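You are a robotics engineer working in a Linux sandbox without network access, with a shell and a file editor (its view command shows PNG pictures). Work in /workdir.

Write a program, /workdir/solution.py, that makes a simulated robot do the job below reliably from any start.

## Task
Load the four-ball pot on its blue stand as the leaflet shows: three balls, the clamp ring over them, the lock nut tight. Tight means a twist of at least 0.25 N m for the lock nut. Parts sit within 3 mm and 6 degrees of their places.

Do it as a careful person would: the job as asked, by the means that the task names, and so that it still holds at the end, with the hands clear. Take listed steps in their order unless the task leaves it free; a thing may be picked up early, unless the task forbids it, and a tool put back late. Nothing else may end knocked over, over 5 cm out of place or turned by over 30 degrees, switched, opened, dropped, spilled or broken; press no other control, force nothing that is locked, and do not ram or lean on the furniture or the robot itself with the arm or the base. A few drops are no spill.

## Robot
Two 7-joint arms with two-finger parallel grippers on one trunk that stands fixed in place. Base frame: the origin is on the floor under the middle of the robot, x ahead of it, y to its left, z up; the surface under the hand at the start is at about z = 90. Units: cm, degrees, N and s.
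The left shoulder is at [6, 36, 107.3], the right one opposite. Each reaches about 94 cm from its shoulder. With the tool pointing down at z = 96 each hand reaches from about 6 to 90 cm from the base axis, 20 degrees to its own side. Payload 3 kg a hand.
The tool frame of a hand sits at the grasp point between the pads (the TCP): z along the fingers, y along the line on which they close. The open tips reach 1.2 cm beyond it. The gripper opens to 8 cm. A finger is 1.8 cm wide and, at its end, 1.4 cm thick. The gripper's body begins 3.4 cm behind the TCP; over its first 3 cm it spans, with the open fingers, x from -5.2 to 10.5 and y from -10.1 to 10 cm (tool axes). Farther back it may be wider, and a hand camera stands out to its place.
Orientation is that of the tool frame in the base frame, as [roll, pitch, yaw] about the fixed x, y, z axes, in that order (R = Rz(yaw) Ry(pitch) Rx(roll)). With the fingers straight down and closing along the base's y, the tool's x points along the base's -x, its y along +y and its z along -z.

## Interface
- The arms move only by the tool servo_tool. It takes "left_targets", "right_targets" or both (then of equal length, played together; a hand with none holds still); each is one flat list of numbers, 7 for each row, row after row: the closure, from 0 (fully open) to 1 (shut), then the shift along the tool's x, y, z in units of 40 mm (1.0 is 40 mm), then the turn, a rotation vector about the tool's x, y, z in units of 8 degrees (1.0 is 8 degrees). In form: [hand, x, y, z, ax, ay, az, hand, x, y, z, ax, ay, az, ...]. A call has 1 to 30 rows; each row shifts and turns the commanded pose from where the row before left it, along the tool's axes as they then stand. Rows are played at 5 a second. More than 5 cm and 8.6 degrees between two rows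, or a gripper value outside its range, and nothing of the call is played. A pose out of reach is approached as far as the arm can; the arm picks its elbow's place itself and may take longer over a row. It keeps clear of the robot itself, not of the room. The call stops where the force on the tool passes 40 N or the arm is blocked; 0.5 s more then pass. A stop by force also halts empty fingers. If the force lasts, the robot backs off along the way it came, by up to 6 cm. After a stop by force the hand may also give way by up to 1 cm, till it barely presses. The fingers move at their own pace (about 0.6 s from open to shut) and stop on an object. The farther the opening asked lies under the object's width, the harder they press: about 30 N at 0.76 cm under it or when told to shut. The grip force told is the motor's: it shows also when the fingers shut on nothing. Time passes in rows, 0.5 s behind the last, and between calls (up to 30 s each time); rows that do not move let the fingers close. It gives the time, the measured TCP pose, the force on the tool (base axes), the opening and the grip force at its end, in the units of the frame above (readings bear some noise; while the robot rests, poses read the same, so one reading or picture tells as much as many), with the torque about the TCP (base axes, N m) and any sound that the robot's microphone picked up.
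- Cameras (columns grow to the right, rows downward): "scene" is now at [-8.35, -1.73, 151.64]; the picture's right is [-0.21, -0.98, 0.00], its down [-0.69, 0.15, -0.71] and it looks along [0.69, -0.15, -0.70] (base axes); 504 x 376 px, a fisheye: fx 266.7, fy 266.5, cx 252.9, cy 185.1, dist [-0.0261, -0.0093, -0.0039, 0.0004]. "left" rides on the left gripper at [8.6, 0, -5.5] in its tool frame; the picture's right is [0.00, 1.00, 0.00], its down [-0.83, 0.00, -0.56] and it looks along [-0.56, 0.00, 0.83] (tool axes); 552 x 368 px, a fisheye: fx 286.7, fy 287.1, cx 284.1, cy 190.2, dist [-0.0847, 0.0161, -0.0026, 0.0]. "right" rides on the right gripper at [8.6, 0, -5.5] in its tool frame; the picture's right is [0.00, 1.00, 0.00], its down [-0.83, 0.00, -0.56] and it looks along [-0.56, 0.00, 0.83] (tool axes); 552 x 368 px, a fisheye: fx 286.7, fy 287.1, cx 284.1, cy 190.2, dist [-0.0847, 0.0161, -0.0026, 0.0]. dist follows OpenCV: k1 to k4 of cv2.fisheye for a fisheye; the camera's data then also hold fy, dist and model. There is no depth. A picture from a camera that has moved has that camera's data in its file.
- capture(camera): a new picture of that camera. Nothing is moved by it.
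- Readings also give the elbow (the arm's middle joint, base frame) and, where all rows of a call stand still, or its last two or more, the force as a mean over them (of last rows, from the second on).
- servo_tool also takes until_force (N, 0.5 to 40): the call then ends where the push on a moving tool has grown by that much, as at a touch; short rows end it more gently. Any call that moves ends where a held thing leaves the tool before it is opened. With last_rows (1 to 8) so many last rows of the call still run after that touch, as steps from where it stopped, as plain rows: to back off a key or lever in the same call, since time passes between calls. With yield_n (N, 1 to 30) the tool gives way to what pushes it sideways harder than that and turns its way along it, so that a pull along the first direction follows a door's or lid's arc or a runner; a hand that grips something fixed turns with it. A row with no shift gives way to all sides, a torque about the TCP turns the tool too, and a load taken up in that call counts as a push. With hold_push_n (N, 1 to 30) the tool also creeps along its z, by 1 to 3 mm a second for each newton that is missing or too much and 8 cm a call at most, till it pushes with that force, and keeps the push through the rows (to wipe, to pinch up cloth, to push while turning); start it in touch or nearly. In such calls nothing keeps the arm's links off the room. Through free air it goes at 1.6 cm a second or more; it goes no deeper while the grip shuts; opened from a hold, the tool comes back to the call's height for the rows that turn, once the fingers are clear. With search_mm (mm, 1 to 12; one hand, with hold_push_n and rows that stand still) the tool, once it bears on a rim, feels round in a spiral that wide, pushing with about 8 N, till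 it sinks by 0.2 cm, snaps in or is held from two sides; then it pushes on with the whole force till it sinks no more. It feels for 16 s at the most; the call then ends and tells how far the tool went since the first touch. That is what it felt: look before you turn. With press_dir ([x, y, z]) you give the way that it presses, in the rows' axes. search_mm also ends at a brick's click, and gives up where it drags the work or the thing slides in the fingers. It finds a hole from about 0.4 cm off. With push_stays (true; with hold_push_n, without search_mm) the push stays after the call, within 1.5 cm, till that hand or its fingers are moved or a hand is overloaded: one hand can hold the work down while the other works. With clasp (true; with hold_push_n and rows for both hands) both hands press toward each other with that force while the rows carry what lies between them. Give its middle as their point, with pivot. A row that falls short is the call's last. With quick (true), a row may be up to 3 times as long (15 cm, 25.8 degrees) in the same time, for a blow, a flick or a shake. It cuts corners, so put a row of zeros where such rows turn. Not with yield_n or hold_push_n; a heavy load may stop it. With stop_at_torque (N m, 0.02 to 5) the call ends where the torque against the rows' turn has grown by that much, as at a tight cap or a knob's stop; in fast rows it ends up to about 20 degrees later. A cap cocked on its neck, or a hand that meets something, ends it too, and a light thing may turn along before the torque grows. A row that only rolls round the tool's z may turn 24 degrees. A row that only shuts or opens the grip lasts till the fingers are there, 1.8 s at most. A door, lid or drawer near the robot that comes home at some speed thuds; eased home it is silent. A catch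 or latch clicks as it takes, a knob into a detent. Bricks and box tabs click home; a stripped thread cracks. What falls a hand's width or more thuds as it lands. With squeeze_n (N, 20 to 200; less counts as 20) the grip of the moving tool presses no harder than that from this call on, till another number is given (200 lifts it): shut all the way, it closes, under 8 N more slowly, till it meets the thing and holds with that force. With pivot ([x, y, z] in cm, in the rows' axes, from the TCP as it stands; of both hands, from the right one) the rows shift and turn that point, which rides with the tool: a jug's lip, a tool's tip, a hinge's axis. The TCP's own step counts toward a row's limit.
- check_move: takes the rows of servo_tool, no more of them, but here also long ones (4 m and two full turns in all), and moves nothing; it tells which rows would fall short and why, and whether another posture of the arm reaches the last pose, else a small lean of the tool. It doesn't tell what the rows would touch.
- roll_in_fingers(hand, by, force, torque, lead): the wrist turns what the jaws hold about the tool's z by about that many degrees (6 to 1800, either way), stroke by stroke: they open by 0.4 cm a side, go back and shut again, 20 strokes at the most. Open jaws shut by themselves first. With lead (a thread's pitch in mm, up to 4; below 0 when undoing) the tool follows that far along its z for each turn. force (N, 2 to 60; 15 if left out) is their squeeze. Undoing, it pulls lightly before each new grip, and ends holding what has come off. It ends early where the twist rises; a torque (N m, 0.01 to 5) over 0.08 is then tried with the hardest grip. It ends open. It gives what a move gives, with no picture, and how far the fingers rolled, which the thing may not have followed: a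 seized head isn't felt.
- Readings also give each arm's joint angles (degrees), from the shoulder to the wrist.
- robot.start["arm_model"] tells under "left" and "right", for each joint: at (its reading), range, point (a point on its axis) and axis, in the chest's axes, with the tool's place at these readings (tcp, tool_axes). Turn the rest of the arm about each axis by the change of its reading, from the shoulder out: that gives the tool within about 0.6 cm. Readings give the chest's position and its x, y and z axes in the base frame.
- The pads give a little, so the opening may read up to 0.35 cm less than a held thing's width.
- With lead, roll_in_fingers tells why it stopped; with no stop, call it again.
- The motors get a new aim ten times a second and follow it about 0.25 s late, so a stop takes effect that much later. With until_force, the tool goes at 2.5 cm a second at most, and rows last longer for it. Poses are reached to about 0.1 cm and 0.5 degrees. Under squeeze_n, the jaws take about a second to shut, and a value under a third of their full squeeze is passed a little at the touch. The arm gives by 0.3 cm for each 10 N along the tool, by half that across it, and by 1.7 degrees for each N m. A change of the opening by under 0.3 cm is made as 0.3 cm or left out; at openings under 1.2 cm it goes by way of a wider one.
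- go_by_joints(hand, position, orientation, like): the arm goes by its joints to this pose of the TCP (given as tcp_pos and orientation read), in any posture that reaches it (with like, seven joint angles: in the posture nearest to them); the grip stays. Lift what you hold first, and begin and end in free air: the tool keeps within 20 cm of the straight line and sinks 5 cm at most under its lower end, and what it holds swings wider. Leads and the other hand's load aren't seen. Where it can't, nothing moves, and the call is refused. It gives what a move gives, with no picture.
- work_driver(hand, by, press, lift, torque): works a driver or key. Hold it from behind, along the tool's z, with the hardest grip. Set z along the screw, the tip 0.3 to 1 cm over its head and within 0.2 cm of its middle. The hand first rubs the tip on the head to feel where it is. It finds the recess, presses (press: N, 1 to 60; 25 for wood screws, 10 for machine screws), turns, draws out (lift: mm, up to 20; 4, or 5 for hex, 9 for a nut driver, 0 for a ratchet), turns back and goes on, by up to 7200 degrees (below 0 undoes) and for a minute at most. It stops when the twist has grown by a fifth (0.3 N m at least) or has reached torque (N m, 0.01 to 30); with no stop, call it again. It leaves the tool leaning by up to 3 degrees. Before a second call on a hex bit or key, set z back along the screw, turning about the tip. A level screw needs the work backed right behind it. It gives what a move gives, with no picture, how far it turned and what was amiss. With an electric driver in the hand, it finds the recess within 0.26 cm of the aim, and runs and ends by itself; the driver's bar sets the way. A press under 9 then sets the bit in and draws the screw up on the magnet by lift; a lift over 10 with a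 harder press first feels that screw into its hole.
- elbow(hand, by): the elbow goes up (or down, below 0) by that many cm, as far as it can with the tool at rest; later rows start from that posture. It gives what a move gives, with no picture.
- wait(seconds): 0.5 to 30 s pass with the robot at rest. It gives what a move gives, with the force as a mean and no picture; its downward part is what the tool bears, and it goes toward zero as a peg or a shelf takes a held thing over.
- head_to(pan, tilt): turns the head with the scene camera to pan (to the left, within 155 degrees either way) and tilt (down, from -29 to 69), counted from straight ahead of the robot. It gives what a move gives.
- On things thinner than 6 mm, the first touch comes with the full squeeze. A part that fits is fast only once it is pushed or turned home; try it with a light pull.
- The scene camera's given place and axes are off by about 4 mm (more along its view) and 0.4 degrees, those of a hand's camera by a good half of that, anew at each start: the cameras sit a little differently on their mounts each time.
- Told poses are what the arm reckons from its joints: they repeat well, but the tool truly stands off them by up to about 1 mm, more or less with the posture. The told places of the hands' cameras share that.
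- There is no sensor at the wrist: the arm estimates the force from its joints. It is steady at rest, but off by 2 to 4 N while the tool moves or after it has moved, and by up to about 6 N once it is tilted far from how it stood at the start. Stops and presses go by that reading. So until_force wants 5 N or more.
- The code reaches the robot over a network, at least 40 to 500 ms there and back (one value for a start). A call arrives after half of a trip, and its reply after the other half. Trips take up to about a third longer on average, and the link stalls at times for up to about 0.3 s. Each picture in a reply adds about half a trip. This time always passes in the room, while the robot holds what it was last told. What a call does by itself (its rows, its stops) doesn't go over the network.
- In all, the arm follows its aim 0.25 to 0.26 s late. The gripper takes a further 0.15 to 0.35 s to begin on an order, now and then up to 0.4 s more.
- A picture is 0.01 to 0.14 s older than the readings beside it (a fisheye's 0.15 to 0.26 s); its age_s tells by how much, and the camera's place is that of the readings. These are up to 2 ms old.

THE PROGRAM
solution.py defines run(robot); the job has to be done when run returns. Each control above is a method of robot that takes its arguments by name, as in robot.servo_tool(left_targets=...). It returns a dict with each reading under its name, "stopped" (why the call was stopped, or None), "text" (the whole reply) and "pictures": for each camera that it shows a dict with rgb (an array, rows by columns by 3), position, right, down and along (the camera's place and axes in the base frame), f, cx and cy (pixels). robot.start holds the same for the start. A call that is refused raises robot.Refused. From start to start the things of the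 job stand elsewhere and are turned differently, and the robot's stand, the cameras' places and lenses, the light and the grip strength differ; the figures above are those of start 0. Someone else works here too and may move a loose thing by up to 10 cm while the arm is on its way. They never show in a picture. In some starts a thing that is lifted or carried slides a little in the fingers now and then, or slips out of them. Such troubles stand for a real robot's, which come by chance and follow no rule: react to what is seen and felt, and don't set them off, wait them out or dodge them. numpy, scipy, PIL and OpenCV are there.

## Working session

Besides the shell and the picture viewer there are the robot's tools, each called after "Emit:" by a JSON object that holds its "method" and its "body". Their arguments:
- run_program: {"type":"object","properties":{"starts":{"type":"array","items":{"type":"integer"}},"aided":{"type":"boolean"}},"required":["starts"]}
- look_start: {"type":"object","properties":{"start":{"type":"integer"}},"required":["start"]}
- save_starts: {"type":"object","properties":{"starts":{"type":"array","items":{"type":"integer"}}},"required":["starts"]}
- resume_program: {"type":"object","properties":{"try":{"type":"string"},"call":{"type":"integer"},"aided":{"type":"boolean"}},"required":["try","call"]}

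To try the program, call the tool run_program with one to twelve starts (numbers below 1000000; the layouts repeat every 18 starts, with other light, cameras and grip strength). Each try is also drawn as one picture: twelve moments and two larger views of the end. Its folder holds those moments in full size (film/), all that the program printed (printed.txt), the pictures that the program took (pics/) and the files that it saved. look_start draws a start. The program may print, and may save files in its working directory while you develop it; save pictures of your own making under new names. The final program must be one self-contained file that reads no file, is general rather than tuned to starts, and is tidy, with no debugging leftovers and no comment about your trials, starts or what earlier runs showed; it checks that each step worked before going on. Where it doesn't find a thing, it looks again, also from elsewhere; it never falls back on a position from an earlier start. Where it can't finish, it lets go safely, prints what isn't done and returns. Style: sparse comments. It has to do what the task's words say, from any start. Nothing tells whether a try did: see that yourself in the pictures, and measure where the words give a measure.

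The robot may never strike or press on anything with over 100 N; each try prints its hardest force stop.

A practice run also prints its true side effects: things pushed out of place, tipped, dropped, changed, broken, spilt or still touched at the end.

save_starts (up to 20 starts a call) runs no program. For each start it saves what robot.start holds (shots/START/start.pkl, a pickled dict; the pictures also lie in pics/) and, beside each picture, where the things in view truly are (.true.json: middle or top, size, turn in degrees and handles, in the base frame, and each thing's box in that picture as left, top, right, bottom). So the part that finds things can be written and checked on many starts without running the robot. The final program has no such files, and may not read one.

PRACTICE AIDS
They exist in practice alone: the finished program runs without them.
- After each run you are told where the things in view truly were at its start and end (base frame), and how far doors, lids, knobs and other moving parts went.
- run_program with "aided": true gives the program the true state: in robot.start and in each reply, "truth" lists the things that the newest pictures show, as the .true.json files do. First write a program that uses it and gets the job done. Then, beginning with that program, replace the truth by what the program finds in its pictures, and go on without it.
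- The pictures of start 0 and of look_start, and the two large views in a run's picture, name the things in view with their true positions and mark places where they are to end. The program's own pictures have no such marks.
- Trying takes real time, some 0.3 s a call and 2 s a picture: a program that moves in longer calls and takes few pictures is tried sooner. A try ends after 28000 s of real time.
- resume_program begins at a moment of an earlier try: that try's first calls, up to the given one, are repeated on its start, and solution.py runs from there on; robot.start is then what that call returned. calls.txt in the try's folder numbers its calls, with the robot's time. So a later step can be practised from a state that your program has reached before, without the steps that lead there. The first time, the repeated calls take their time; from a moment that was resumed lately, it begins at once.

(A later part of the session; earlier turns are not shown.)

```bash
cd /workdir && ls && ls runs | tail -20 && wc -l src/* && cat mk.sh dev.py pv.py
```

```text
ba0.py
ba1.py
ba2.py
ba3.py
cam.py
data
dev.py
dims.py
dims2.py
e1.py
e2.py
e3.py
e4.py
e5.py
e6.py
ed.py
final.py
lg.sh
lib.py
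mk.sh
mont.py
o.png
pics
pv.py
runs
shots
solution.py
src
src_bak1
src_bak2
src_bak3
st.sh
start0
stat2.py
t1.py
t10.py
t11.py
t12.py
t13.py
t14.py
t15.py
t16.py
t17.py
t18.py
t19.py
t2.py
t20.py
t21.py
t22.py
t23.py
t24.py
t25.py
t26.py
t27.py
t28.py
t29.py
t3.py
t30.py
t31.py
t32.py
t33.py
t34.py
t35.py
t36.py
t37.py
t38.py
t39.py
t4.py
t5.py
t6.py
t7.py
t8.py
t9.py
v
044_start107
044_start110
044_start117
044_start122
044_start200
044_start204
044_start205
044_start206
044_start208
044_start209
044_start211
045_start117
046_start103
046_start110
046_start117
046_start122
046_start200
046_start206
046_start209
046_start211
   71 src/a_head.py
  121 src/b_view.py
  483 src/c_shapes.py
   57 src/collect_main.py
  184 src/d_arm.py
  117 src/e_plan.py
   42 src/explore_base.py
  505 src/f_job.py
   83 src/hooks.txt
   23 src/x_ball.txt
   23 src/x_cal.txt
   17 src/x_carry.txt
   23 src/x_depth.txt
   27 src/x_drop.txt
   44 src/x_exp1.txt
   44 src/x_exp2.txt
   22 src/x_flip.txt
   18 src/x_force.txt
   15 src/x_lag.txt
    7 src/x_level.txt
   12 src/x_main.txt
    9 src/x_stop.txt
   14 src/x_torque.txt
   10 src/x_undo.txt
 1971 total
#!/bin/sh
cd /workdir; cat src/[a-z]_*.py > final.py; cat final.py src/hooks.txt $@ > solution.py; python3 -c "import solution"
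import pickle, glob, os, sys, time
_src=''.join(open(f).read() for f in sorted(glob.glob('/workdir/src/[a-z]_*.py')))
open('/workdir/lib.py','w').write(_src)
sys.path.insert(0,'/workdir')
from lib import *
def load(i):
    d=pickle.load(open(f'/workdir/data/{i}.pkl','rb'))
    mounts={'left':np.zeros(6),'right':np.zeros(6)}
    views=[]
    for s in d['shots']:
        v=View(s['pic'],mounts[s['arm']],s['tool'],s['opening']); v.tag=s['tag']; v.arm=s['arm']; v.truth=s['truth']; v.tool=s['tool']; views.append(v)
    return d,mounts,views
def truth(views,name):
    out=[]
    for v in views:
        for t in v.truth:
            if t['name']==name and not any(apart(t['centre'],o['centre'])<.3 for o in out): out.append(t)
    return out
def tile(ims,cols,out):
    h=max(i.shape[0] for i in ims); w=max(i.shape[1] for i in ims)
    W=np.zeros((h*((len(ims)+cols-1)//cols),w*cols,3),np.uint8)
    for k,i in enumerate(ims):
        if i.ndim==2: i=np.dstack([i]*3)
        W[(k//cols)*h:(k//cols)*h+i.shape[0],(k%cols)*w:(k%cols)*w+i.shape[1]]=np.clip(i,0,255)
    cv2.imwrite(out,W[...,::-1])
def loadcal(i):
    d,m,V=load(i); st,mm=pickle.load(open(f'/workdir/data/cal{i}.pkl','rb'))
    for k in m: m[k][:]=mm[k]
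    return d,m,V,Stand(st[:3],st[3])
def overlay(v,things,centre,half=(100,80),sc=3,chan=None,found=True):
    c=v.project(np.array(centre,float)).round().astype(int); c=np.clip(c,-150,700)
    src=v.rgb if chan is None else np.dstack([np.clip(chan(v),0,255)]*3).astype(np.uint8)
    im=cv2.copyMakeBorder(src,600,600,600,600,0)[c[1]+600-half[1]:c[1]+600+half[1],c[0]+600-half[0]:c[0]+600+half[0]]
    im=cv2.resize(im,None,fx=sc,fy=sc,interpolation=cv2.INTER_CUBIC)
    def px(u): return tuple(int(a) for a in np.round((u-c+half+.5)*sc-.5))
    for t in things:
        m=edge_marks(t,v,2)
        for r in m:
            cv2.circle(im,px(v.project(t.to_base(r[:3]))),1,(255,0,0),-1)
            if found and r[7]>.5: im[np.clip(px(r[5:7])[1],0,im.shape[0]-1),np.clip(px(r[5:7])[0],0,im.shape[1]-1)]=(0,255,0)
    return im
CLS={'ball pot':'Pot','clamp ring':'Ring','lock nut':'Nut','test ball':'Ball'}
def thing_of(t):
    c=np.array(t['centre'],float); c[2]=t['foot_top_z'][0]
    if t['name']=='test ball': c[2]=round((t['centre'][2]-.6)*5)/5
    if t['name']=='ball pot': c[:2]-=4.85*heading(t['yaw'])
    return globals()[CLS[t['name']]](c,t['yaw'] if t['name']=='ball pot' else 0)
def closeups(V,name):
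    out=[]
    for v in V:
        if v.tag.endswith(name):
            ts=[t for t in v.truth if t['name']==name]
            if ts: out.append((v,thing_of(min(ts,key=lambda t:np.linalg.norm(v.project(thing_of(t).p)-v.centre)))))
    return out
def known_of(i): return [globals()[n](s[:3],s[3]) for n,s in pickle.load(open(f'/workdir/data/known{i}.pkl','rb'))]
def recs(folder):
    R=pickle.load(open(f'/workdir/runs/{folder}/rec.pkl','rb'))
    for r in R:
        vs=[]
        for s in r['views']:
            v=View(s['pic'],s['mount'],s['tool'],s['opening']); v.truth=s['truth']; v.arm=s['arm']; v.n=s['n']; v.tool=s['tool']; v.opening=s['opening']; vs.append(v)
        r['V']=vs
        if 'state' in r: r['thing']=globals()[r.get('kind','Pot')](r['state'][:3],r['state'][3],r['state'][4:])
    return R
from dev import *
import json
def pics(folder):
    out=[]
    for f in glob.glob(f'/workdir/runs/{folder}/pics/*.png'):
        n,cam=os.path.basename(f)[:-4].split('_')
        if cam!='scene' and int(n)>0: out.append((int(n),cam,f))
    return sorted(out)
CAMR=np.array([[0,1,0],[-0.8258,0,-0.5641],[-0.5641,0,0.8258]]).T
def pview(item,mounts,opening=8.0):
    n,cam,f=item; p=json.load(open(f[:-4]+'.json')); p['rgb']=cv2.imread(f)[...,::-1]
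    A=np.array([p[k] for k in ('right','down','along')]).T; R=A@CAMR.T; t=np.array(p['position'])-R@CAMERA
    v=View(p,mounts[cam],(t,R),opening); v.n=n; v.arm=cam; v.tool=(t,R); return v
def calib(folder):
    P=pics(folder); m={'left':np.zeros(6),'right':np.zeros(6)}
    V=[pview(i,m) for i in P[:14]]; views,close=V[:8],V[8:]
    mounts=[m['left'],m['right']]
    st=candidates(Stand,views,BENCH)[0]; fit(st,closest(views,st.p,6),(8,4,3,2),mounts=mounts)
    st=fit(st,close+closest(views,st.p,6),(10,6,3,2,2),mounts=mounts)
    return P,m,st,V
```

```bash
cd /workdir && cat src/a_head.py src/b_view.py src/x_cal.txt src/hooks.txt
```

```text
"""Loads the four-ball pot on its stand: pot, three balls, clamp ring, lock nut.

Lengths are in cm and angles in degrees. Parts are found by colour and measured by fitting
their edges to the pictures of the hand cameras, which are calibrated on the stand.
"""
from contextlib import suppress
from itertools import islice, product

import cv2
import numpy as np
from scipy import ndimage
from scipy.optimize import least_squares
from scipy.spatial.transform import Rotation

TABLE = 90.0
BALL = 0.635                            # radius
PLATE = 1.2                             # height of the stand's plate
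WELL, RIM = 2.0, 3.6                    # the pot's floor and top, over its foot
RING_HOME = 2.5                         # the clamp ring's foot over the pot's
NUT_HOME = 3.0                          # the tight nut's foot over the pot's
TWIST, LEAST_TWIST = 0.5, 0.38          # N m on the lock nut: aimed at, and accepted as read
LEAD = 0.2                              # the pitch of its thread
TIP = 1.2                               # the finger tips' reach beyond the TCP
HOVER = 5.5                             # the hand's height over a grasp while it takes a last look
FIRM, WEAK = 0.35, 0.15                 # a ball's centre behind the finger tips: aimed at, and too little to carry
RELEASE = 1.0                           # how far the jaws open to let go
TOPPLED = 40.0                          # a tilt beyond which a part doesn't count as standing
HOPS = (0.05, 0.0) + 0.15 * np.array([  # where a part is tried round its aim; x is away from the camera
    (0, 0), (1, 0), (-1, 0), (0, 1), (0, -1), (2, 0), (-2, 0), (1, 1), (1, -1), (-1, 1), (-1, -1), (3, 0), (-3, 0)])
CAMERA = np.array([8.6, 0.0, -5.5])     # in the tool frame
UP = np.array([0.0, 0.0, 1.0])
MOVES = np.diag([3.0, 3.0, 1.0, 20.0, 6.0, 6.0])  # likely changes of x, y, z, yaw and tilt
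FLIP = np.diag([-1.0, 1.0, -1.0])       # the tool's axes with the fingers straight down


class Mishap(Exception):
    """A step went wrong; it may work after a new look."""


def rot(vector):
    return Rotation.from_rotvec(vector, degrees=True).as_matrix()


def spin(yaw):
    return rot([0.0, 0.0, yaw])


def heading(angle):
    return np.array([np.cos(np.radians(angle)), np.sin(np.radians(angle))])


def bearing(v):
    return np.degrees(np.arctan2(v[1], v[0]))


def wrap(angle):
    return (angle + 180.0) % 360.0 - 180.0


def apart(a, b):
    return float(np.hypot(a[0] - b[0], a[1] - b[1]))


def at(xy, z):
    return np.array([xy[0], xy[1], z], float)


def unit(v):
    return v / (np.linalg.norm(v, axis=-1, keepdims=True) + 1e-12)


# ---------------------------------------------------------------- pictures

def sample(image, uv):
    """Bilinear values of an image at pixel positions of any shape."""
    flat = np.asarray(uv, np.float32).reshape(-1, 2)
    padded = np.pad(flat, ((0, -len(flat) % 1024), (0, 0))).reshape(-1, 1024, 2)
    out = cv2.remap(image, padded, None, cv2.INTER_LINEAR, borderMode=cv2.BORDER_REPLICATE)
    return out.reshape(-1, *image.shape[2:])[:len(flat)].reshape(uv.shape[:-1] + image.shape[2:])


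def box(lo, hi, counts=(2, 2, 2)):
    axes = [np.linspace(a, b, n) for a, b, n in zip(lo, hi, counts)]
    return np.stack(np.meshgrid(*axes, indexing='ij'), -1).reshape(-1, 3)


class View:
    """A fisheye picture. `mount` is the camera's calibration (shift, turn), shared by its pictures."""

    def __init__(self, picture, mount, tool, opening):
        self.mount = mount
        self.told_place = np.array(picture['position'], float)
        u, _, vt = np.linalg.svd(np.array([picture[k] for k in ('right', 'down', 'along')], float).T)
        self.told_axes = u @ vt
        self.f = np.array([picture['f'], picture.get('fy', picture['f'])])
        self.centre = np.array([picture['cx'], picture['cy']])
        self.dist = np.array(picture['dist'], float)
        self.rgb = np.ascontiguousarray(picture['rgb'][..., :3])
        self.valid = self.free_pixels(tool, opening)
        colour = self.rgb.astype(np.float32)
        colour = cv2.GaussianBlur(colour / self.bench_colour(colour), (0, 0), 0.6)
        red, green, blue = cv2.split(colour)
        self.grey = np.minimum(colour.mean(2), 1.3)
        self.shade = np.log(self.grey + 0.05) / 5
        self.blue = blue - red
        self.gold = (red + green) / 2 - blue
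        self.vivid = np.clip(np.ptp(colour, axis=2) / (self.grey + 0.1) / 0.3 - 1, 0, 1)
        self.cues = self.colour_cues()

    @property
    def place(self):
        return self.told_place + self.told_axes @ self.mount[:3]

    @property
    def axes(self):
        return self.told_axes @ rot(self.mount[3:])

    def bend(self, angle):
        return angle * (1 + angle ** 2 * np.polyval(self.dist[::-1], angle ** 2))

    def project(self, points):
        q = (np.asarray(points, float) - self.place) @ self.axes
        r = np.hypot(q[..., 0], q[..., 1]) + 1e-12
        angle = np.minimum(np.arctan2(r, q[..., 2]), 1.5)
        return q[..., :2] * (self.bend(angle) / r)[..., None] * self.f + self.centre

    def ray(self, uv):
        m = (np.asarray(uv, float) - self.centre) / self.f
        d = np.hypot(m[..., 0], m[..., 1]) + 1e-12
        angles = np.linspace(0, 1.5, 400)
        angle = np.interp(d, self.bend(angles), angles)
        q = np.concatenate([m * (np.sin(angle) / d)[..., None], np.cos(angle)[..., None]], -1)
        return q @ self.axes.T

    def on_level(self, uv, z):
        ray = self.ray(uv)
        return self.place + ray * ((z - self.place[2]) / np.minimum(ray[..., 2], -1e-3))[..., None]

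    def sees(self, uv):
        h, w = self.valid.shape
        u, v = np.round(uv[..., 0]).astype(int), np.round(uv[..., 1]).astype(int)
        return self.valid[np.clip(v, 0, h - 1), np.clip(u, 0, w - 1)]

    def free_pixels(self, tool, opening):
        """Pixels inside the lens's circle that the camera's own hand doesn't cover."""
        dark = cv2.blur(self.rgb.max(2), (5, 5)) < 12
        labels, _ = ndimage.label(dark)
        corners = labels[[0, 0, -1, -1], [0, -1, 0, -1]]
        hidden = cv2.dilate(np.isin(labels, corners[corners > 0]).astype(np.uint8), np.ones((13, 13), np.uint8))
        hidden[:2] = hidden[-2:] = hidden[:, :2] = hidden[:, -2:] = 1
        half = opening / 2
        blocks = [((-3.0, y, -6.0), (2.0, y + 3.0, -3.4)) for y in np.arange(-10.5, 10, 3.0)]
        for side in (-1, 1):
            blocks.append(((-1.0, side * half, -1.2), (1.0, side * (half + 1.6), 1.2)))
            blocks.append(((-1.3, side * (half + 0.6), -3.6), (1.3, side * (half + 3.0), -0.6)))
        return (hidden == 0) & self.uncovered([tool[0] + box(lo, hi, (2, 5, 2)) @ tool[1].T for lo, hi in blocks], 3)

    def colour_cues(self):
        """How much each pixel looks like each kind of surface, about 0 to 1."""
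        tint = cv2.GaussianBlur(self.gold / (self.grey + 0.1), (0, 0), 0.8)
        blue, brass = np.clip(-tint / 0.2 - 0.7, 0, 1), np.clip(tint / 0.2 - 1, 0, 1)
        plain = (1 - blue) * (1 - brass)
        black = np.clip((0.45 - self.grey) / 0.2, 0, 1) * plain
        busy = self.texture()[0]
        return dict(blue=blue, brass=brass, black=black, busy=busy, steel=busy * plain,
                    cream=np.clip(tint / 0.1, -0.7, 1.5) * plain)

    def texture(self, shown=1.0):
        """Edges of any kind, and speckle: edges in all directions at once, as on a chrome ball."""
        dx, dy = np.array(np.gradient(np.log(self.grey + 0.1))) * shown / 0.06
        xx, xy, yy = (cv2.GaussianBlur(m.astype(np.float32), (0, 0), 2.0) for m in (dx * dx, dx * dy, dy * dy))
        least = np.maximum((xx + yy) / 2 - np.hypot((xx - yy) / 2, xy), 0)
        return np.minimum(np.sqrt(xx + yy), 1.0), np.minimum(np.sqrt(least), 2.0)

    def uncovered(self, hulls, margin=2):
        """Pixels that show none of the given convex solids."""
        covered = np.zeros(self.rgb.shape[:2], np.uint8)
        for points in hulls:
            points = points[(points - self.place) @ self.axes[:, 2] > 1.0]
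            if len(points):
                cv2.fillConvexPoly(covered, cv2.convexHull(self.project(points).round().astype(np.int32)), 1)
        return cv2.dilate(covered, np.ones((2 * margin + 1,) * 2, np.uint8)) == 0

    def bench_colour(self, colour):
        uv = np.stack(np.meshgrid(np.arange(0, colour.shape[1], 4), np.arange(0, colour.shape[0], 4)), -1)
        spot = self.on_level(uv, TABLE)
        bench = self.sees(uv) & (abs(spot[..., 0] - 57) < 22) & (abs(spot[..., 1]) < 48)
        values = colour[::4, ::4][bench if bench.sum() > 200 else self.sees(uv)]
        level = values.mean(1)
        return np.median(values[level >= np.percentile(level, 35)], axis=0) + 1



def run(robot):
    j=Job(_R(robot)); j.survey(thorough=False); st=j.things[Stand]
    for arm in j.arms:
        keep('low',j.look_over(arm,at(st.p,TABLE+5.8)))
        opts=[]
        for k in (Nut,Ring,Pot):
            t=j.things.get(k)
            if t is None: continue
            out=bearing(t.p-arm.shoulder)-20*arm.side
            poses=[Pose(t.p+(t.hold+0.5*(k is Pot))*UP,out+a) for a in range(-65,66,13)]
            c=room_cost(poses,(8.0,),j.obstacles(t),TABLE).max()+max(strain_cost(arm,p) for p in poses)
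            opts.append((c+0.5*(k is Pot),k.__name__,t,poses))
        c,name,t,poses=min(opts,key=lambda o:o[0])
        if c<3:
            j.travel(arm,poses[0].moved(5.5*UP)); v=arm.capture()
            if measure(t,[v]).support>0.38 and apart(t.p,poses[0].p)<0.5:
                vs=[]
                for p in (poses[0],poses[5],poses[10]):
                    arm.move(Pose(at(t.p,p.p[2]),p.yaw),1.0,until_force=8.0); vs.append(arm.capture())
                keep('gt',vs,kind=name,state=t.state.copy()); arm.move(arm.pose.moved(6*UP))
        _print(arm.name,name,round(c,1))
    pickle.dump(_D,open('rec.pkl','wb'))


# ======== dev hooks
import pickle, time, traceback
_Q=[]; _L=[]; _D=[]; _T={}; _S={'t':0,'n':0}
def log(*a): _L.append('[%d %.0fs] '%(_S['n'],_S['t'])+' '.join(str(np.round(x,2).tolist()) if isinstance(x,(np.ndarray,float,np.floating)) else str(x) for x in a))
_print=print
def print(*a): log('PRINT',*a); _print(*a)
class _R:
    def __init__(s,r): s.r=r; s.start=r.start; s.Refused=r.Refused
    def __getattr__(s,n):
        f=getattr(s.r,n)
        def g(**k):
            o=f(**k); _S['n']+=1; _S['t']=o.get('time_s',_S['t'])
            if n=='capture': _S['pic']=o['pictures'][k['camera']]; _S['truth']=o.get('truth')
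            kk={a:b for a,b in k.items() if 'targets' not in a}
            if o.get('stopped') or n not in('servo_tool','capture') or 'search_mm' in k:
                h='left' if 'left_targets' in k or k.get('hand')=='left' else 'right'
                log('  call',n,kk,'stopped:',(o.get('stopped') or '')[:90],np.array(o[h+'_tcp_pos']),'F',o[h+'_wrist_force'],'M',o[h+'_moment'],'op',o[h+'_opening'],{a:b for a,b in o.items() if not a.startswith(('left','right','chest','head')) and a not in('text','pictures','truth','stopped','time_s') and not a.startswith('stopped')})
            if n=='servo_tool':
                h='left' if 'left_targets' in k else 'right'; q=np.array(o[h+'_joint angles']); m=s.start['arm_model'][h]['range']; m=np.array(m); near=np.minimum(q-m[:,0],m[:,1]-q)
                _Q.append((_S['n'],h,q,o[h+'_elbow'],o[h+'_tcp_pos']))
                a=_S['job'].arms[h=='right']; pp=np.array(o[h+'_tcp_pos']); ny=bearing(pp-a.shoulder)+a.side*q[6]; _S['dy']=max(_S.get('dy',0),abs(pose_of(pp,Rotation.from_euler('xyz',o[h+'_orientation'],degrees=True).as_matrix(),ny).yaw-ny))
                if near.min()<4: log('  near limit',h,q,o[h+'_elbow'])
            if o.get('sound') or 'sound' in o.get('text',''): log('  sound',[l for l in o['text'].split('\n') if 'sound' in l])
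            return o
        return g
_cap=Arm.capture
def _capture(a):
    v=_cap(a); v.rec=dict(n=_S['n'],arm=a.name,pic=_S['pic'],tool=(a.pose.p,a.pose.R),opening=a.opening,truth=_S['truth'],mount=a.mount); return v
Arm.capture=_capture
def keep(tag,views,**k): _D.append(dict(tag=tag,views=[dict(v.rec,mount=v.mount.copy()) for v in views],**k))
def tr(views,name,p):
    N={'pot':'ball pot','ball':'test ball'}.get(name,name); ts=[t for v in views[-1:] for t in (v.rec['truth'] or []) if t['name']==N]
    if not ts: return ''
    def c(t): return np.array(t['centre'])-(at(4.85*heading(t['yaw']),0) if name=='pot' else 0)
    t=min(ts,key=lambda t:apart(c(t),p)); return 'TRUE %s yaw %s tilt %s z %s'%(c(t).round(2).tolist(),t['yaw'],t['tilt'],t['foot_top_z'])
def hook(cls,name,after=None,before=None):
    f=getattr(cls,name)
    def g(s,*a,**k):
        if before: before(s,*a,**k)
        o=f(s,*a,**k)
        if after: after(s,o,*a,**k)
        return o
    setattr(cls,name,g)
def _state(j): return ['%s(%.1f,%.1f,%.1f t%.0f s%.2f l%.2f)'%(t.name.split()[-1],*t.p,t.tilt,t.support,getattr(t,'likeness',0)) for t in [*j.things.values(),*j.balls]]
hook(Job,'survey',lambda j,o,**k:log('survey',k,_state(j)[2:]))
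hook(Job,'__init__',lambda j,o,r:_S.update(job=j))
_conf=Job.confirm
def _confirm(j,t,views):
    b=t.state.copy()
    try: return _conf(j,t,views)
    finally: log('confirm',t.name,b[:4],'->',t.state[:4],'sup',float(t.support),tr(views,t.name,t.p)); keep('confirm',views,kind=type(t).__name__,state=t.state.copy(),things=[(type(x).__name__,x.state.copy()) for x in j.things.values()])
Job.confirm=_confirm
hook(Job,'take',lambda j,a,t,*x:log('took',t.name,a.name,a.pose.p,'yaw',a.pose.yaw,'lean',a.pose.lean,'op',a.opening,'offset',a.grip.offset))
hook(Job,'descend',lambda j,o,a,p,*x:log('descend',p.p,'left',float(o),'xy err',(a.pose.p-p.p)[:2]))
hook(Job,'let_go',before=lambda j,a:a.grip and log('let go',a.grip.thing.name,a.grip.thing.state,'yaw',a.pose.yaw))
def terr(views,t):
    N={'pot':'ball pot','ball':'test ball'}.get(t.name,t.name); ts=[x for v in views[-1:] for x in (v.rec['truth'] or []) if x['name']==N]
    if not ts: return ''
    c=t.to_base([4.85,0,1.8]) if t.name=='pot' else t.middle
    x=min(ts,key=lambda x:apart(x['centre'],c)); return 'TRUE-own %s yaw %s tilt %s'%((np.array(x['centre'])-c).round(2).tolist(),x['yaw'],x['tilt'])
_fit=fit
def fit(t,views,reaches=(4,2,2),moves=None,mounts=()):
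    b=t.state.copy(); o=_fit(t,views,reaches,moves,mounts)
    if moves is MOVES and reaches==(3,2,2): log('seen',t.name,'d',t.p-at(_S['job'].things[Stand].p,b[2]),t.state[3:],'sup',t.support,terr(views,t)); keep('inspect',views,kind=type(t).__name__,state=t.state.copy())
    return o
_fl=find_lie
def find_lie(n,views):
    t=_fl(n,views); log('lie',t.name,'near',n.middle.round(1),'->',t.middle,'yaw %.0f tilt %.0f sup %.2f'%(t.yaw,t.tilt,t.support),terr(views,t)); keep('lie',views,kind=type(t).__name__,state=t.state.copy(),guess=n.state.copy()); return t
_bi=balls_in
def balls_in(pot,views):
    o=_bi(pot,views); log('balls in',[np.round(p-pot.p[:2],2).tolist() for p in o]); keep('balls',views,state=pot.state.copy()); return o
_run=run
def run(robot):
    t0=time.process_time()
    try: _run(_R(robot))
    except Exception: log(traceback.format_exc()); _print(traceback.format_exc()[-600:])
    log('end cpu',time.process_time()-t0,'yaw guess off',_S.get('dy',0))
    open('log.txt','w').write('\n'.join(_L)+'\n'); pickle.dump(_D,open('rec.pkl','wb')); pickle.dump(_Q,open('joints.pkl','wb'))
def _cal(j,o,views):
    st=j.things[Stand]; log('calib',st.state[:4],float(st.support),[a.mount.round(2).tolist() for a in j.arms],[round(_fit(Stand(st.p,st.yaw),[v],(2,),MOVES[:1]*1e-3).support,2) for v in o+closest(views,st.p,6)]); keep('calib',views+o,kind='Stand',state=st.state.copy())
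hook(Job,'calibrate',_cal)
```

```bash
cd /workdir && cat src/c_shapes.py
```

```text
# ---------------------------------------------------------------- things

def circle(radius, height, centre=(0.0, 0.0), count=48):
    """Edge points as rows of place, tangent and outward direction."""
    angle = np.linspace(0, 2 * np.pi, count, endpoint=False)
    out = np.stack([np.cos(angle), np.sin(angle), 0 * angle], 1)
    return np.stack([at(centre, height) + radius * out, np.cross(UP, out), out], 1)


def line(a, b, out, count=10):
    points = np.linspace(a, b, count)
    return np.stack([points, 0 * points + unit(points[-1] - points[0]), 0 * points + out], 1)


def facing(edge, eye, least=0.0):
    return np.einsum('ij,ij->i', unit((eye - edge[:, 0])[:, :2]), edge[:, 2, :2]) > least


def near_side(edge, eye, least=0.0):
    return edge[facing(edge, eye, least)]


def far_side(edge, eye, least=0.0):
    return edge[~facing(edge, eye, least)]


def rod_sides(start, end, radius, height, eye):
    side = unit(np.cross([1.0, 0.0, 0.0], eye - height * UP))
    return np.concatenate([line([start, 0, height] + s * radius, [end, 0, height] + s * radius, s, 8)
                           for s in (side, -side)])


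class Thing:
    """A rigid thing, with `p` in its foot.

    width: between the jaws; hold: the TCP's height over the foot; deck: the height of a flat top.
    discs: (x, y, inner radius, outer radius, top); slabs: (from x, to x, half width, top).
    patterns(points): (cue, its height, where the cue is high, where it is low).
    edges(eye): (edge points, channel, 1 where the channel is higher inside, -1 where lower, 0 for either).
    """
    discs = slabs = ()
    deck = approach = 0.0
    moves = MOVES[:2]
    yaws = (0.0,)

    def __init__(self, p, yaw=0.0, tilt=(0.0, 0.0), likeness=0.0):
        self.state = np.array([*p, yaw, *tilt], float)
        self.likeness, self.support = likeness, 0.0

    @property
    def p(self):
        return self.state[:3]

    @property
    def yaw(self):
        return self.state[3]

    @property
    def tilt(self):
        return float(np.linalg.norm(self.state[4:]))

    @property
    def middle(self):
        return self.to_base(self.height / 2 * UP)

    @property
    def R(self):
        return rot([*self.state[4:], 0.0]) @ spin(self.yaw)

    def to_base(self, points):
        return np.asarray(points, float) @ self.R.T + self.p

    def to_own(self, points):
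        return (points - self.p) @ self.R

    def columns(self, points):
        """For each solid: the level distance of points from it, their height over its top, and that top."""
        x, y, z = np.moveaxis(self.to_own(points), -1, 0)
        for cx, cy, inner, outer, top in self.discs:
            r = np.hypot(x - cx, y - cy)
            yield (np.maximum(r - outer, inner - r) if inner else r - outer), z - top, top
        for start, end, half, top in self.slabs:
            yield np.maximum(np.maximum(start - x, x - end), abs(y) - half), z - top, top

    def beside(self, points):
        return np.min([level for level, _, _ in self.columns(points)], 0)

    def gap(self, points, floor=0.0):
        """The distance of points from those solids that rise above the floor."""
        return np.min([np.max([level, over, -over - top], 0) + 99.0 * (self.p[2] + top < floor + 0.05)
                       for level, over, top in self.columns(points)], 0)

    def outer_points(self):
        discs = [circle(r, z, (x, y), 16)[:, 0] for x, y, _, outer, top in self.discs[:1]
                 for r, z in ((outer / 2, 0.0), (outer, 0.0), (outer, top))]
        slabs = [box((start, -half, 0.7), (end, half, 0.7), (9, 2, 1)) for start, end, half, _ in self.slabs]
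        return np.concatenate(discs + slabs)

    def lowest(self):
        return self.to_base(self.outer_points())[:, 2].min()

    def tilted(self, tilt):
        """A copy at another tilt, with its middle in the same place."""
        other = type(self)(self.p, self.yaw, tilt)
        other.state[:3] += self.middle - other.middle
        return other

    def hulls(self):
        """Convex solids that hide what lies behind them and can't carry a ball."""
        discs = [np.concatenate([circle(outer, z, (x, y), 16)[:, 0] for z in (0.0, top)])
                 for x, y, inner, outer, top in self.discs if not inner]
        slabs = [box((start, -half, 0.7), (end, half, top), (4, 2, 2)) for start, end, half, top in self.slabs]
        return [self.to_base(points) for points in discs + ([] if self.deck else slabs)]

    def masks(self, points):
        gap = self.beside(points)
        return gap < -0.1, (gap > 0.5) & (gap < 1.6)


class Stand(Thing):
    name, deck = 'stand', PLATE
    moves, yaws = MOVES[[0, 1, 3]], range(-180, 180, 5)
    pins, screws = ((7.0, -0.92), (7.0, 0.92)), ((-6.2, 0.0), (10.7, 0.0))
    discs = ((0, 0, 2.88, 3.5, 1.8), *((*pin, 0, 0.42, 3.85) for pin in pins), *((*s, 0, 0.48, 0.7) for s in screws))
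    slabs = ((-5.0, 9.5, 4.5, PLATE), (-7.2, 11.7, 1.25, 0.4))

    def patterns(self, points):
        inside, around = self.masks(points)
        seat = abs(np.linalg.norm(points - self.p, axis=-1) - 3.2) < 0.3
        return [('blue', PLATE, inside & ~seat, around | seat)]

    def edges(self, eye):
        def sides(inset, z):
            return np.concatenate(
                [line([-4.4, s * (4.5 - inset), z], [8.9, s * (4.5 - inset), z], [0, s, 0], 20) for s in (-1, 1)] +
                [line([x, s * 1.9, z], [x, s * 4.0, z], [np.sign(x), 0, 0], 6)
                 for s in (-1, 1) for x in (inset - 5.0, 9.5 - inset)])
        return ([(near_side(sides(0.1, 0.0), eye), 'blue', 1), (far_side(sides(0.03, 1.13), eye), 'grey', -1),
                 (circle(3.5, 1.8), 'grey', 1), (circle(2.88, 1.6, count=24), 'grey', -1)] +
                [(circle(0.38, 3.85, pin, 10), 'grey', 1) for pin in self.pins] +
                [(circle(0.46, 0.7, screw, 10), 'grey', 1) for screw in self.screws])


class Leaflet(Thing):
    """A tent of card; `p` is the middle of its front edge."""
    name = 'leaflet'
    moves, yaws = MOVES[[0, 3]], range(-30, 31, 2)
    slabs = ((-0.3, 19.5, 23.5, 26.5),)

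    def hulls(self):
        profile = ((-0.3, 0), (4.5, 13), (9.5, 26.5), (19.5, 0))
        return [self.to_base([[x, y + dy, z] for x, z in profile for dy in (0, 6)]) for y in np.arange(-24, 24, 6)]

    def gap(self, points, floor=0.0):
        x, y, z = np.moveaxis(self.to_own(points), -1, 0)
        return np.max([0.34 * z - 0.94 * (x + 0.5), abs(y) - 23.5, x - 19.5, z - 27.0], 0)

    def patterns(self, points):
        x, y, _ = np.moveaxis(self.to_own(points), -1, 0)
        inside = (x > 0.4) & (x < 2.5) & (abs(y) < 21)
        return [('cream', 0.0, inside, (abs(x) < 2.5) & (abs(y) < 24) & ~inside),
                ('busy', 0.0, (abs(x - 0.4) < 0.6) & (abs(y) < 21), (abs(x + 1) < 2) & (abs(y) < 25) & (x < -1))]

    def edges(self, eye):
        return [(line([0.4, -20, 0], [0.4, 20, 0], [-1, 0, 0], 50), 'grey', 1)]


class Rest(Thing):
    name, deck = 'ball rest', 1.0
    moves, yaws = MOVES[[0, 1, 3]], range(-90, 90, 5)
    tees = ((-4.0, 0.0), (0.0, 0.0), (4.0, 0.0))
    discs = tuple((*tee, 0, 0.55, 2.0) for tee in tees)
    slabs = ((-6.25, 6.25, 2.0, 1.0),)

    def patterns(self, points):
        gap = self.beside(points)
        return [('cream', 1.0, *self.masks(points)), ('busy', 1.0, abs(gap) < 0.25, abs(abs(gap) - 1.0) < 0.2)]

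    def edges(self, eye):
        sides = [line([-5.8, 2 * s, 1], [5.8, 2 * s, 1], [0, s, 0], 16) for s in (-1, 1)]
        ends = [line([6.25 * s, -1.6, 1], [6.25 * s, 1.6, 1], [s, 0, 0], 8) for s in (-1, 1)]
        return [(np.concatenate(sides + ends), 'grey', 1)]


class Pot(Thing):
    """Held by its neck with the jaws in line with the handle, whose weight then can't swing it."""
    name, width, height, hold = 'pot', 4.5, RIM, 3.5
    approach, slack = 2.7, 1.1
    tilts = list(product((0, -12, 12, -24, 24), repeat=2))
    moves, yaws = MOVES[[0, 1, 3]], range(-180, 180, 4)
    discs = ((0, 0, 0, 2.8, 2.1), (0, 0, 0, 2.25, 3.6))
    slabs = ((2.7, 8.5, 0.5, 1.9), (8.5, 12.5, 0.68, 2.1))

    def patterns(self, points):
        inside, around = self.masks(points)
        grip = self.to_own(points)[..., 0] > 8.5
        return [('steel', 2.2, inside & ~grip, around & ~grip), ('black', 1.4, inside & grip, around & grip)]

    def edges(self, eye):
        rim = circle(2.24, 3.55)
        return [(near_side(circle(1.92, 3.6), eye), 'grey', -1), (far_side(circle(1.85, 3.55), eye), 'grey', -1),
                (near_side(rim, eye, 0.3), 'grey', 1), (far_side(rim, eye), 'grey', 0),
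                (near_side(circle(2.7, 2.1), eye, 0.3), 'grey', -1),
                (near_side(circle(2.82, 2.0), eye, 0.3), 'grey', 1),
                (rod_sides(4.5, 8.0, 0.44, 1.35, eye), 'grey', 0), (rod_sides(8.8, 12.2, 0.66, 1.35, eye), 'grey', -1)]


class Tube(Thing):
    """A short tube with a narrow bore in its top and a wide mouth in its foot."""
    height = 2.1
    tilts = [tilt * heading(way) for tilt, count in ((0, 1), (22, 6), (45, 12), (68, 15), (90, 16))
             for way in np.arange(count) * 360 / count]

    def patterns(self, points):
        return [(self.colour, 1.2, *self.masks(points))]

    def edges(self, eye):
        radius, foot, top = self.width / 2 - 0.03, eye[2] < 0, eye[2] > self.height
        ends = [(far_side if shown else near_side)(circle(radius, z), eye)
                for z, shown in ((0, foot), (self.height, top))]
        spread = np.degrees(np.arccos(radius / max(apart(eye, (0, 0)), radius)))
        sides = [at(heading(bearing(eye) + turn), 0.0) for turn in (spread, -spread) if spread > 60]
        outline = np.concatenate(ends + [line(radius * s + 0.3 * UP, radius * s + 1.8 * UP, s, 6) for s in sides])
        holes = [(circle(r, z, count=24), 'shade', -1)
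                 for r, z, shown in ((self.mouth, 0, foot), (self.bore, self.height, top)) if shown]
        return [(outline, *self.contrast)] + holes

    def mouth_seen(self, views, z):
        """Over 0 where the end at this height shows the rim of the mouth, under 0 where it is plain."""
        rims = self.to_base([circle(self.mouth + d, z, count=32)[:, 0] for d in (-0.15, 0.15)])
        steps = [np.minimum(np.ptp(sample(view.shade, view.project(rims)), axis=0), 0.1).mean() for view in views
                 if unit(self.to_own(view.place) - z * UP)[2] * (1 if z else -1) > 0.3]
        return np.mean(steps) - 0.04 if steps else 0.0


class Ring(Tube):
    name, width, hold = 'clamp ring', 3.6, 2.0
    approach, slack = 1.9, 0.45
    colour, contrast, bore, mouth = 'black', ('grey', -1), 1.0, 1.45
    discs = ((0, 0, 0, 1.8, 2.1),)


class Nut(Tube):
    name, width, hold = 'lock nut', 5.6, 1.6
    approach, slack = 1.9, 0.85
    colour, contrast, bore, mouth = 'brass', ('gold', 1), 1.19, 2.3
    discs = ((0, 0, 0, 2.8, 2.1),)


class Ball(Thing):
    name, width, height = 'ball', 2 * BALL, 2 * BALL
    discs = ((0, 0, 0, BALL, 2 * BALL),)


# ---------------------------------------------------------------- measuring

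def edge_pixels(thing, view, edge):
    """Where edge points show in a picture, and their outward normals there."""
    uv, ahead, out = view.project(thing.to_base(edge[:, 0] + 0.01 * np.array([0 * edge[:, 0], edge[:, 1], edge[:, 2]])))
    normal = unit(ahead - uv)[:, ::-1] * [1, -1]
    return uv, normal * np.sign(np.sum(normal * (out - uv), 1))[:, None]


def edge_marks(thing, view, reach):
    """Seeks each edge point of a thing along its normal. Rows: own point, normal, pixel found, strength."""
    offsets = np.arange(-reach - 1.0, reach + 1.01, 0.5)
    marks = [np.zeros((0, 8))]
    for edge, channel, sign in thing.edges(thing.to_own(view.place)):
        if not len(edge):
            continue
        uv, normal = edge_pixels(thing, view, edge)
        track = uv[:, None] + offsets[:, None] * normal[:, None]
        along = normal[:, None, ::-1] * [1, -1]
        values = sum(sample(getattr(view, channel), track + k * along) for k in (-1, 0, 1)) / 3
        fall = values[:, :-2] - values[:, 2:]
        fall = fall * sign if sign else abs(fall)
        best = 1 + np.argmax(fall[:, 1:-1] * np.exp(-0.5 * (offsets[2:-2] / reach) ** 2), 1)
        a, b, c = (fall[np.arange(len(uv)), best + k] for k in (-1, 0, 1))
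        shift = offsets[1 + best] + 0.5 * np.clip(0.5 * (c - a) / np.maximum(2 * b - a - c, 1e-4), -1, 1)
        strength = np.clip((b - 0.008) / 0.03, 0, 1)
        rows = np.column_stack([edge[:, 0], normal, uv + shift[:, None] * normal, strength])
        marks.append(rows[view.sees(track).all(1)])
    return np.concatenate(marks)


def fit(thing, views, reaches=(4, 2, 2), moves=None, mounts=()):
    """Moves a thing, and the given camera mounts, till its edges lie on those in the pictures.

    moves: the changes of the thing's state that may be mixed, one a row, each of a likely size.
    """
    moves = thing.moves if moves is None else moves
    first, first_mounts = thing.state.copy(), np.array(mounts)

    def misses(change):
        thing.state[:] = first + change[:len(moves)] @ moves
        for mount, old, values in zip(mounts, first_mounts, change[len(moves):].reshape(-1, 6)):
            mount[:] = old + 0.35 * values
        return np.concatenate([np.sum((view.project(thing.to_base(m[:, :3])) - m[:, 5:7]) * m[:, 3:5], 1)
                               for view, m in zip(views, marks)])

    thing.support, change = 0.0, np.zeros(len(moves) + 6 * len(mounts))
    for reach in reaches:
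        marks = [edge_marks(thing, view, reach) for view in views]
        strength = np.concatenate([np.zeros((0, 8))] + marks)[:, 7]
        if len(strength) < 12:
            return thing
        change = least_squares(lambda c: np.concatenate([misses(c) * strength, c]), change,
                               loss='cauchy', f_scale=reach / 4, max_nfev=12).x
        miss = misses(change)
    thing.support = float(np.mean(strength * np.exp(-0.5 * (miss / 0.8) ** 2)))
    return thing


def jump_to_edges(thing, views, shifts=((0, 0, 0),), turns=(0,), pixels=1.0):
    """Makes that shift or turn of a thing after which the pictures show most of its edges; returns how many."""
    changes = np.array([(*shift, turn) for shift in shifts for turn in turns], float)
    axes = rot([*thing.state[4:], 0.0]) @ rot((thing.yaw + changes[:, 3:]) * UP)
    score = -0.2 * abs(changes[:, 3])
    for view in views:
        for edge, channel, sign in thing.edges(thing.to_own(view.place)):
            if len(edge):
                normal = pixels * edge_pixels(thing, view, edge)[1]
                uv = view.project(edge[:, 0] @ axes.transpose(0, 2, 1) + thing.p + changes[:, None, :3])
                image = getattr(view, channel)
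                fall = np.tanh((sample(image, uv - normal) - sample(image, uv + normal)) / (0.08 * pixels))
                score += np.sum((fall * sign if sign else abs(fall)) * view.sees(uv), 1)
    thing.state[:4] += changes[np.argmax(score)]
    return score.max()


def measure(thing, views, span=1.0):
    """Finds a thing's exact place from one that is right within the span."""
    free = thing.moves.any(0)
    jump_to_edges(thing, views, box((-span, -span, 0), (span, span, 0), (21, 21, 1)) * free[:3])
    if free[3]:
        jump_to_edges(thing, views, turns=np.linspace(-12, 12, 49))
    return fit(thing, views, (3, 2, 2))


def find_lie(guess, views):
    """Finds how a part lies, at whatever tilt, from a place that is right within about 1 cm."""
    trials = [guess.tilted(tilt) for tilt in guess.tilts]
    shifts = box((-0.9, -0.9, -1.2), (0.9, 0.9, 1.2), (7, 7, 9))
    scores = [jump_to_edges(trial, views, shifts, pixels=3.0) for trial in trials]
    fits = [fit(trials[i], views, (8, 4, 3, 2), MOVES) for i in np.argsort(scores)[-8:]]
    best = max(fits, key=lambda trial: trial.support)
    if isinstance(best, Tube) and best.mouth_seen(views, best.height) > best.mouth_seen(views, 0.0):
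        return fit(best.tilted(unit(best.state[4:]) * (best.tilt - 180.0)), views, (3, 2), MOVES)
    return best


# ---------------------------------------------------------------- finding

class Patch:
    """A square grid over part of the bench."""

    def __init__(self, lo, hi, step):
        self.lo, self.step = np.array(lo[:2], float), step
        self.xy = np.stack(np.meshgrid(*(np.arange(a, b, step) for a, b in zip(lo[:2], hi[:2])), indexing='ij'), -1)

    def level(self, z):
        return np.dstack([self.xy, np.broadcast_to(z, self.xy.shape[:2])])

    def merge(self, views, images, z, part=0.4):
        """Images as they would lie at height z: a quantile over the views that see each cell."""
        points, layers = self.level(z), [np.full(self.xy.shape[:2], np.nan)]
        for view, image in zip(views, images):
            uv, ray = view.project(points), view.place - points
            near = view.sees(uv) & (np.hypot(ray[..., 0], ray[..., 1]) < 2.0 * ray[..., 2])
            layers.append(np.where(near, sample(image.astype(np.float32), uv), np.nan))
        layers = np.sort(layers, 0)
        index = (np.maximum(np.isfinite(layers).sum(0) - 1, 0) * part).astype(int)
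        return np.nan_to_num(np.take_along_axis(layers, index[None], 0)[0]).astype(np.float32)

    def ring_mean(self, image, inner, outer):
        cells = int(outer / self.step)
        r = np.hypot(*np.mgrid[-cells:cells + 1, -cells:cells + 1]) * self.step
        kernel = (r >= inner) & (r <= outer)
        return cv2.filter2D(image, -1, kernel / kernel.sum())

    def peaks(self, score, distance, count):
        score = score.copy()
        for _ in range(count):
            cell = np.unravel_index(np.argmax(score), score.shape)
            yield cell, score[cell]
            score[np.linalg.norm(self.xy - self.xy[cell], axis=-1) < distance] = -9


BENCH = Patch((32, -62), (100, 62), 0.25)


def closest(views, point, count):
    seeing = [view for view in views if view.sees(view.project(point))]
    return sorted(seeing, key=lambda view: np.linalg.norm(view.place - point))[:count]


def spots(kind, views, patch, others=(), floors=(0.0,)):
    """The places where the colours look most like a kind of thing that stands at one of these heights."""
    half = round((26.0 if kind is Leaflet else 14.5 if kind.slabs else 4.5) / patch.step) * patch.step
    around = Patch((-half, -half), (half + patch.step / 2,) * 2, patch.step).level(0.0)
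    untaken = np.all([other.beside(patch.level(TABLE)) > 0.3 for other in others], 0)
    layers = [[patch.merge(views, [view.cues[name] for view in views], TABLE + floor + z) * untaken
               for name, z, _, _ in kind((0, 0, 0)).patterns(around)] for floor in floors]
    score, ways = np.zeros(patch.xy.shape[:2]), np.zeros(patch.xy.shape)
    for yaw in kind.yaws:
        kernels = [high / high.sum() - low / low.sum() for _, _, high, low in kind((0, 0, 0), yaw).patterns(around)]
        for floor, cues in zip(floors, layers):
            value = np.mean([cv2.filter2D(cue, -1, kernel, borderType=cv2.BORDER_CONSTANT)
                             for cue, kernel in zip(cues, kernels)], 0)
            ways[value > score] = TABLE + floor, yaw
            score = np.maximum(score, value)
    return [kind(at(patch.xy[cell], ways[cell][0]), ways[cell][1], likeness=value)
            for cell, value in patch.peaks(score, 3.0, 6) if value > 0.12]


def candidates(kind, views, patch, others=()):
    """The likeliest places of a kind of thing on the bench, each fitted to its edges, the best first."""
    found = spots(kind, views, patch, others)
    found = [measure(thing, closest(views, thing.p + UP, 4))
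             for thing in found if thing.likeness > 0.6 * found[0].likeness]
    return sorted(found, key=lambda thing: -thing.likeness * min(thing.support, 0.55))


def find_balls(views, patch, things, count=6):
    """Balls on the bench or on a flat thing, the likeliest first."""
    hulls = [hull for thing in things for hull in thing.hulls()]
    shown = [view.uncovered(hulls) & view.valid for view in views]
    speckle = [np.where(s, view.texture(s)[1], np.nan) for view, s in zip(views, shown)]
    decks = [thing for thing in things if thing.deck]
    bare = np.all([thing.beside(patch.level(TABLE)) > 0.7 for thing in things], 0)
    vivid = patch.merge(views, [np.where(s, view.vivid, np.nan) for view, s in zip(views, shown)], TABLE + 0.5, 0.25)
    best, floor = np.zeros((2, *patch.xy.shape[:2]))
    for deck in [None] + decks:
        z = TABLE + (deck.deck if deck else 0.0)
        centres = patch.level(z + BALL)
        room = np.all([thing.gap(centres) > 0.35 for thing in things], 0)
        if deck:
            room &= deck.gap(patch.level(z - 0.1)) < 0.05
        if room.any():
            cue = patch.merge(views, speckle, z + BALL + 0.15, 0.35)
            score = (patch.ring_mean(cue, 0, 0.45) - 1.5 * patch.ring_mean(cue, 1.1, 1.8)) * room
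            floor[score > best] = z
            best = np.maximum(best, score)
    best -= 4 * patch.ring_mean(vivid * bare, 0, 1.8)
    return [Ball(at(patch.xy[cell], floor[cell]), likeness=value)
            for cell, value in patch.peaks(best, 1.1, count) if value > 0.15]


def balls_in(pot, views):
    """The places of the balls on the pot's floor, where each shows as a bright spot with a dark rim."""
    patch = Patch(pot.p - 1.3, pot.p + 1.31, 0.07)
    centres = patch.level(pot.p[2] + WELL + BALL)[:, :, None]
    score = 0.0
    for view in views:
        across = unit(np.cross(view.place - pot.p, [1.0, 0.3, 0.0]))
        rays = circle(1.0, 0.0, count=16)[:, 0, :2] @ [across, unit(np.cross(view.place - pot.p, across))]
        shades = [sample(view.shade, view.project(centres + 0.06 * k * rays)) for k in range(2, 12)]
        score += ndimage.maximum_filter((np.max(shades[:6], 0) - np.min(shades[6:], 0)).min(-1), 3) / len(views)
    score *= np.linalg.norm(patch.xy - pot.p[:2], axis=-1) < 1.05
    return [patch.xy[cell] for cell, value in patch.peaks(score, 1.05, 3) if value > 0.04]


class Clutter:
    """Whatever else stands on the bench, taken as low or tall blocks."""

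    def __init__(self, views, patch, things):
        hulls = [hull for thing in things for hull in thing.hulls()]
        busy = [np.where(view.uncovered(hulls, 4), view.cues['busy'], np.nan) for view in views]
        mask = np.all([thing.beside(patch.level(TABLE)) > 1.5 for thing in things], 0)
        self.patch, self.blocks = patch, []
        for z, top in ((0.7, 3.0), (4.5, 9.0)):
            mask = ndimage.binary_dilation(mask, iterations=4) if self.blocks else mask
            mask &= patch.merge(views, busy, TABLE + z, 0.2) > 0.4
            mask = ndimage.binary_opening(ndimage.binary_closing(mask, iterations=2), iterations=3)
            distance = ndimage.distance_transform_edt(~mask) * patch.step if mask.any() else 99.0 + mask
            self.blocks.append((distance - 0.5, TABLE + top))

    def gap(self, points, floor=0.0):
        cell = np.clip((points[..., :2] - self.patch.lo) / self.patch.step, 0, np.array(self.patch.xy.shape[:2]) - 1)
        i, j = np.moveaxis(cell.astype(int), -1, 0)
        return np.min([np.maximum(distance[i, j], points[..., 2] - top) for distance, top in self.blocks], 0)
```

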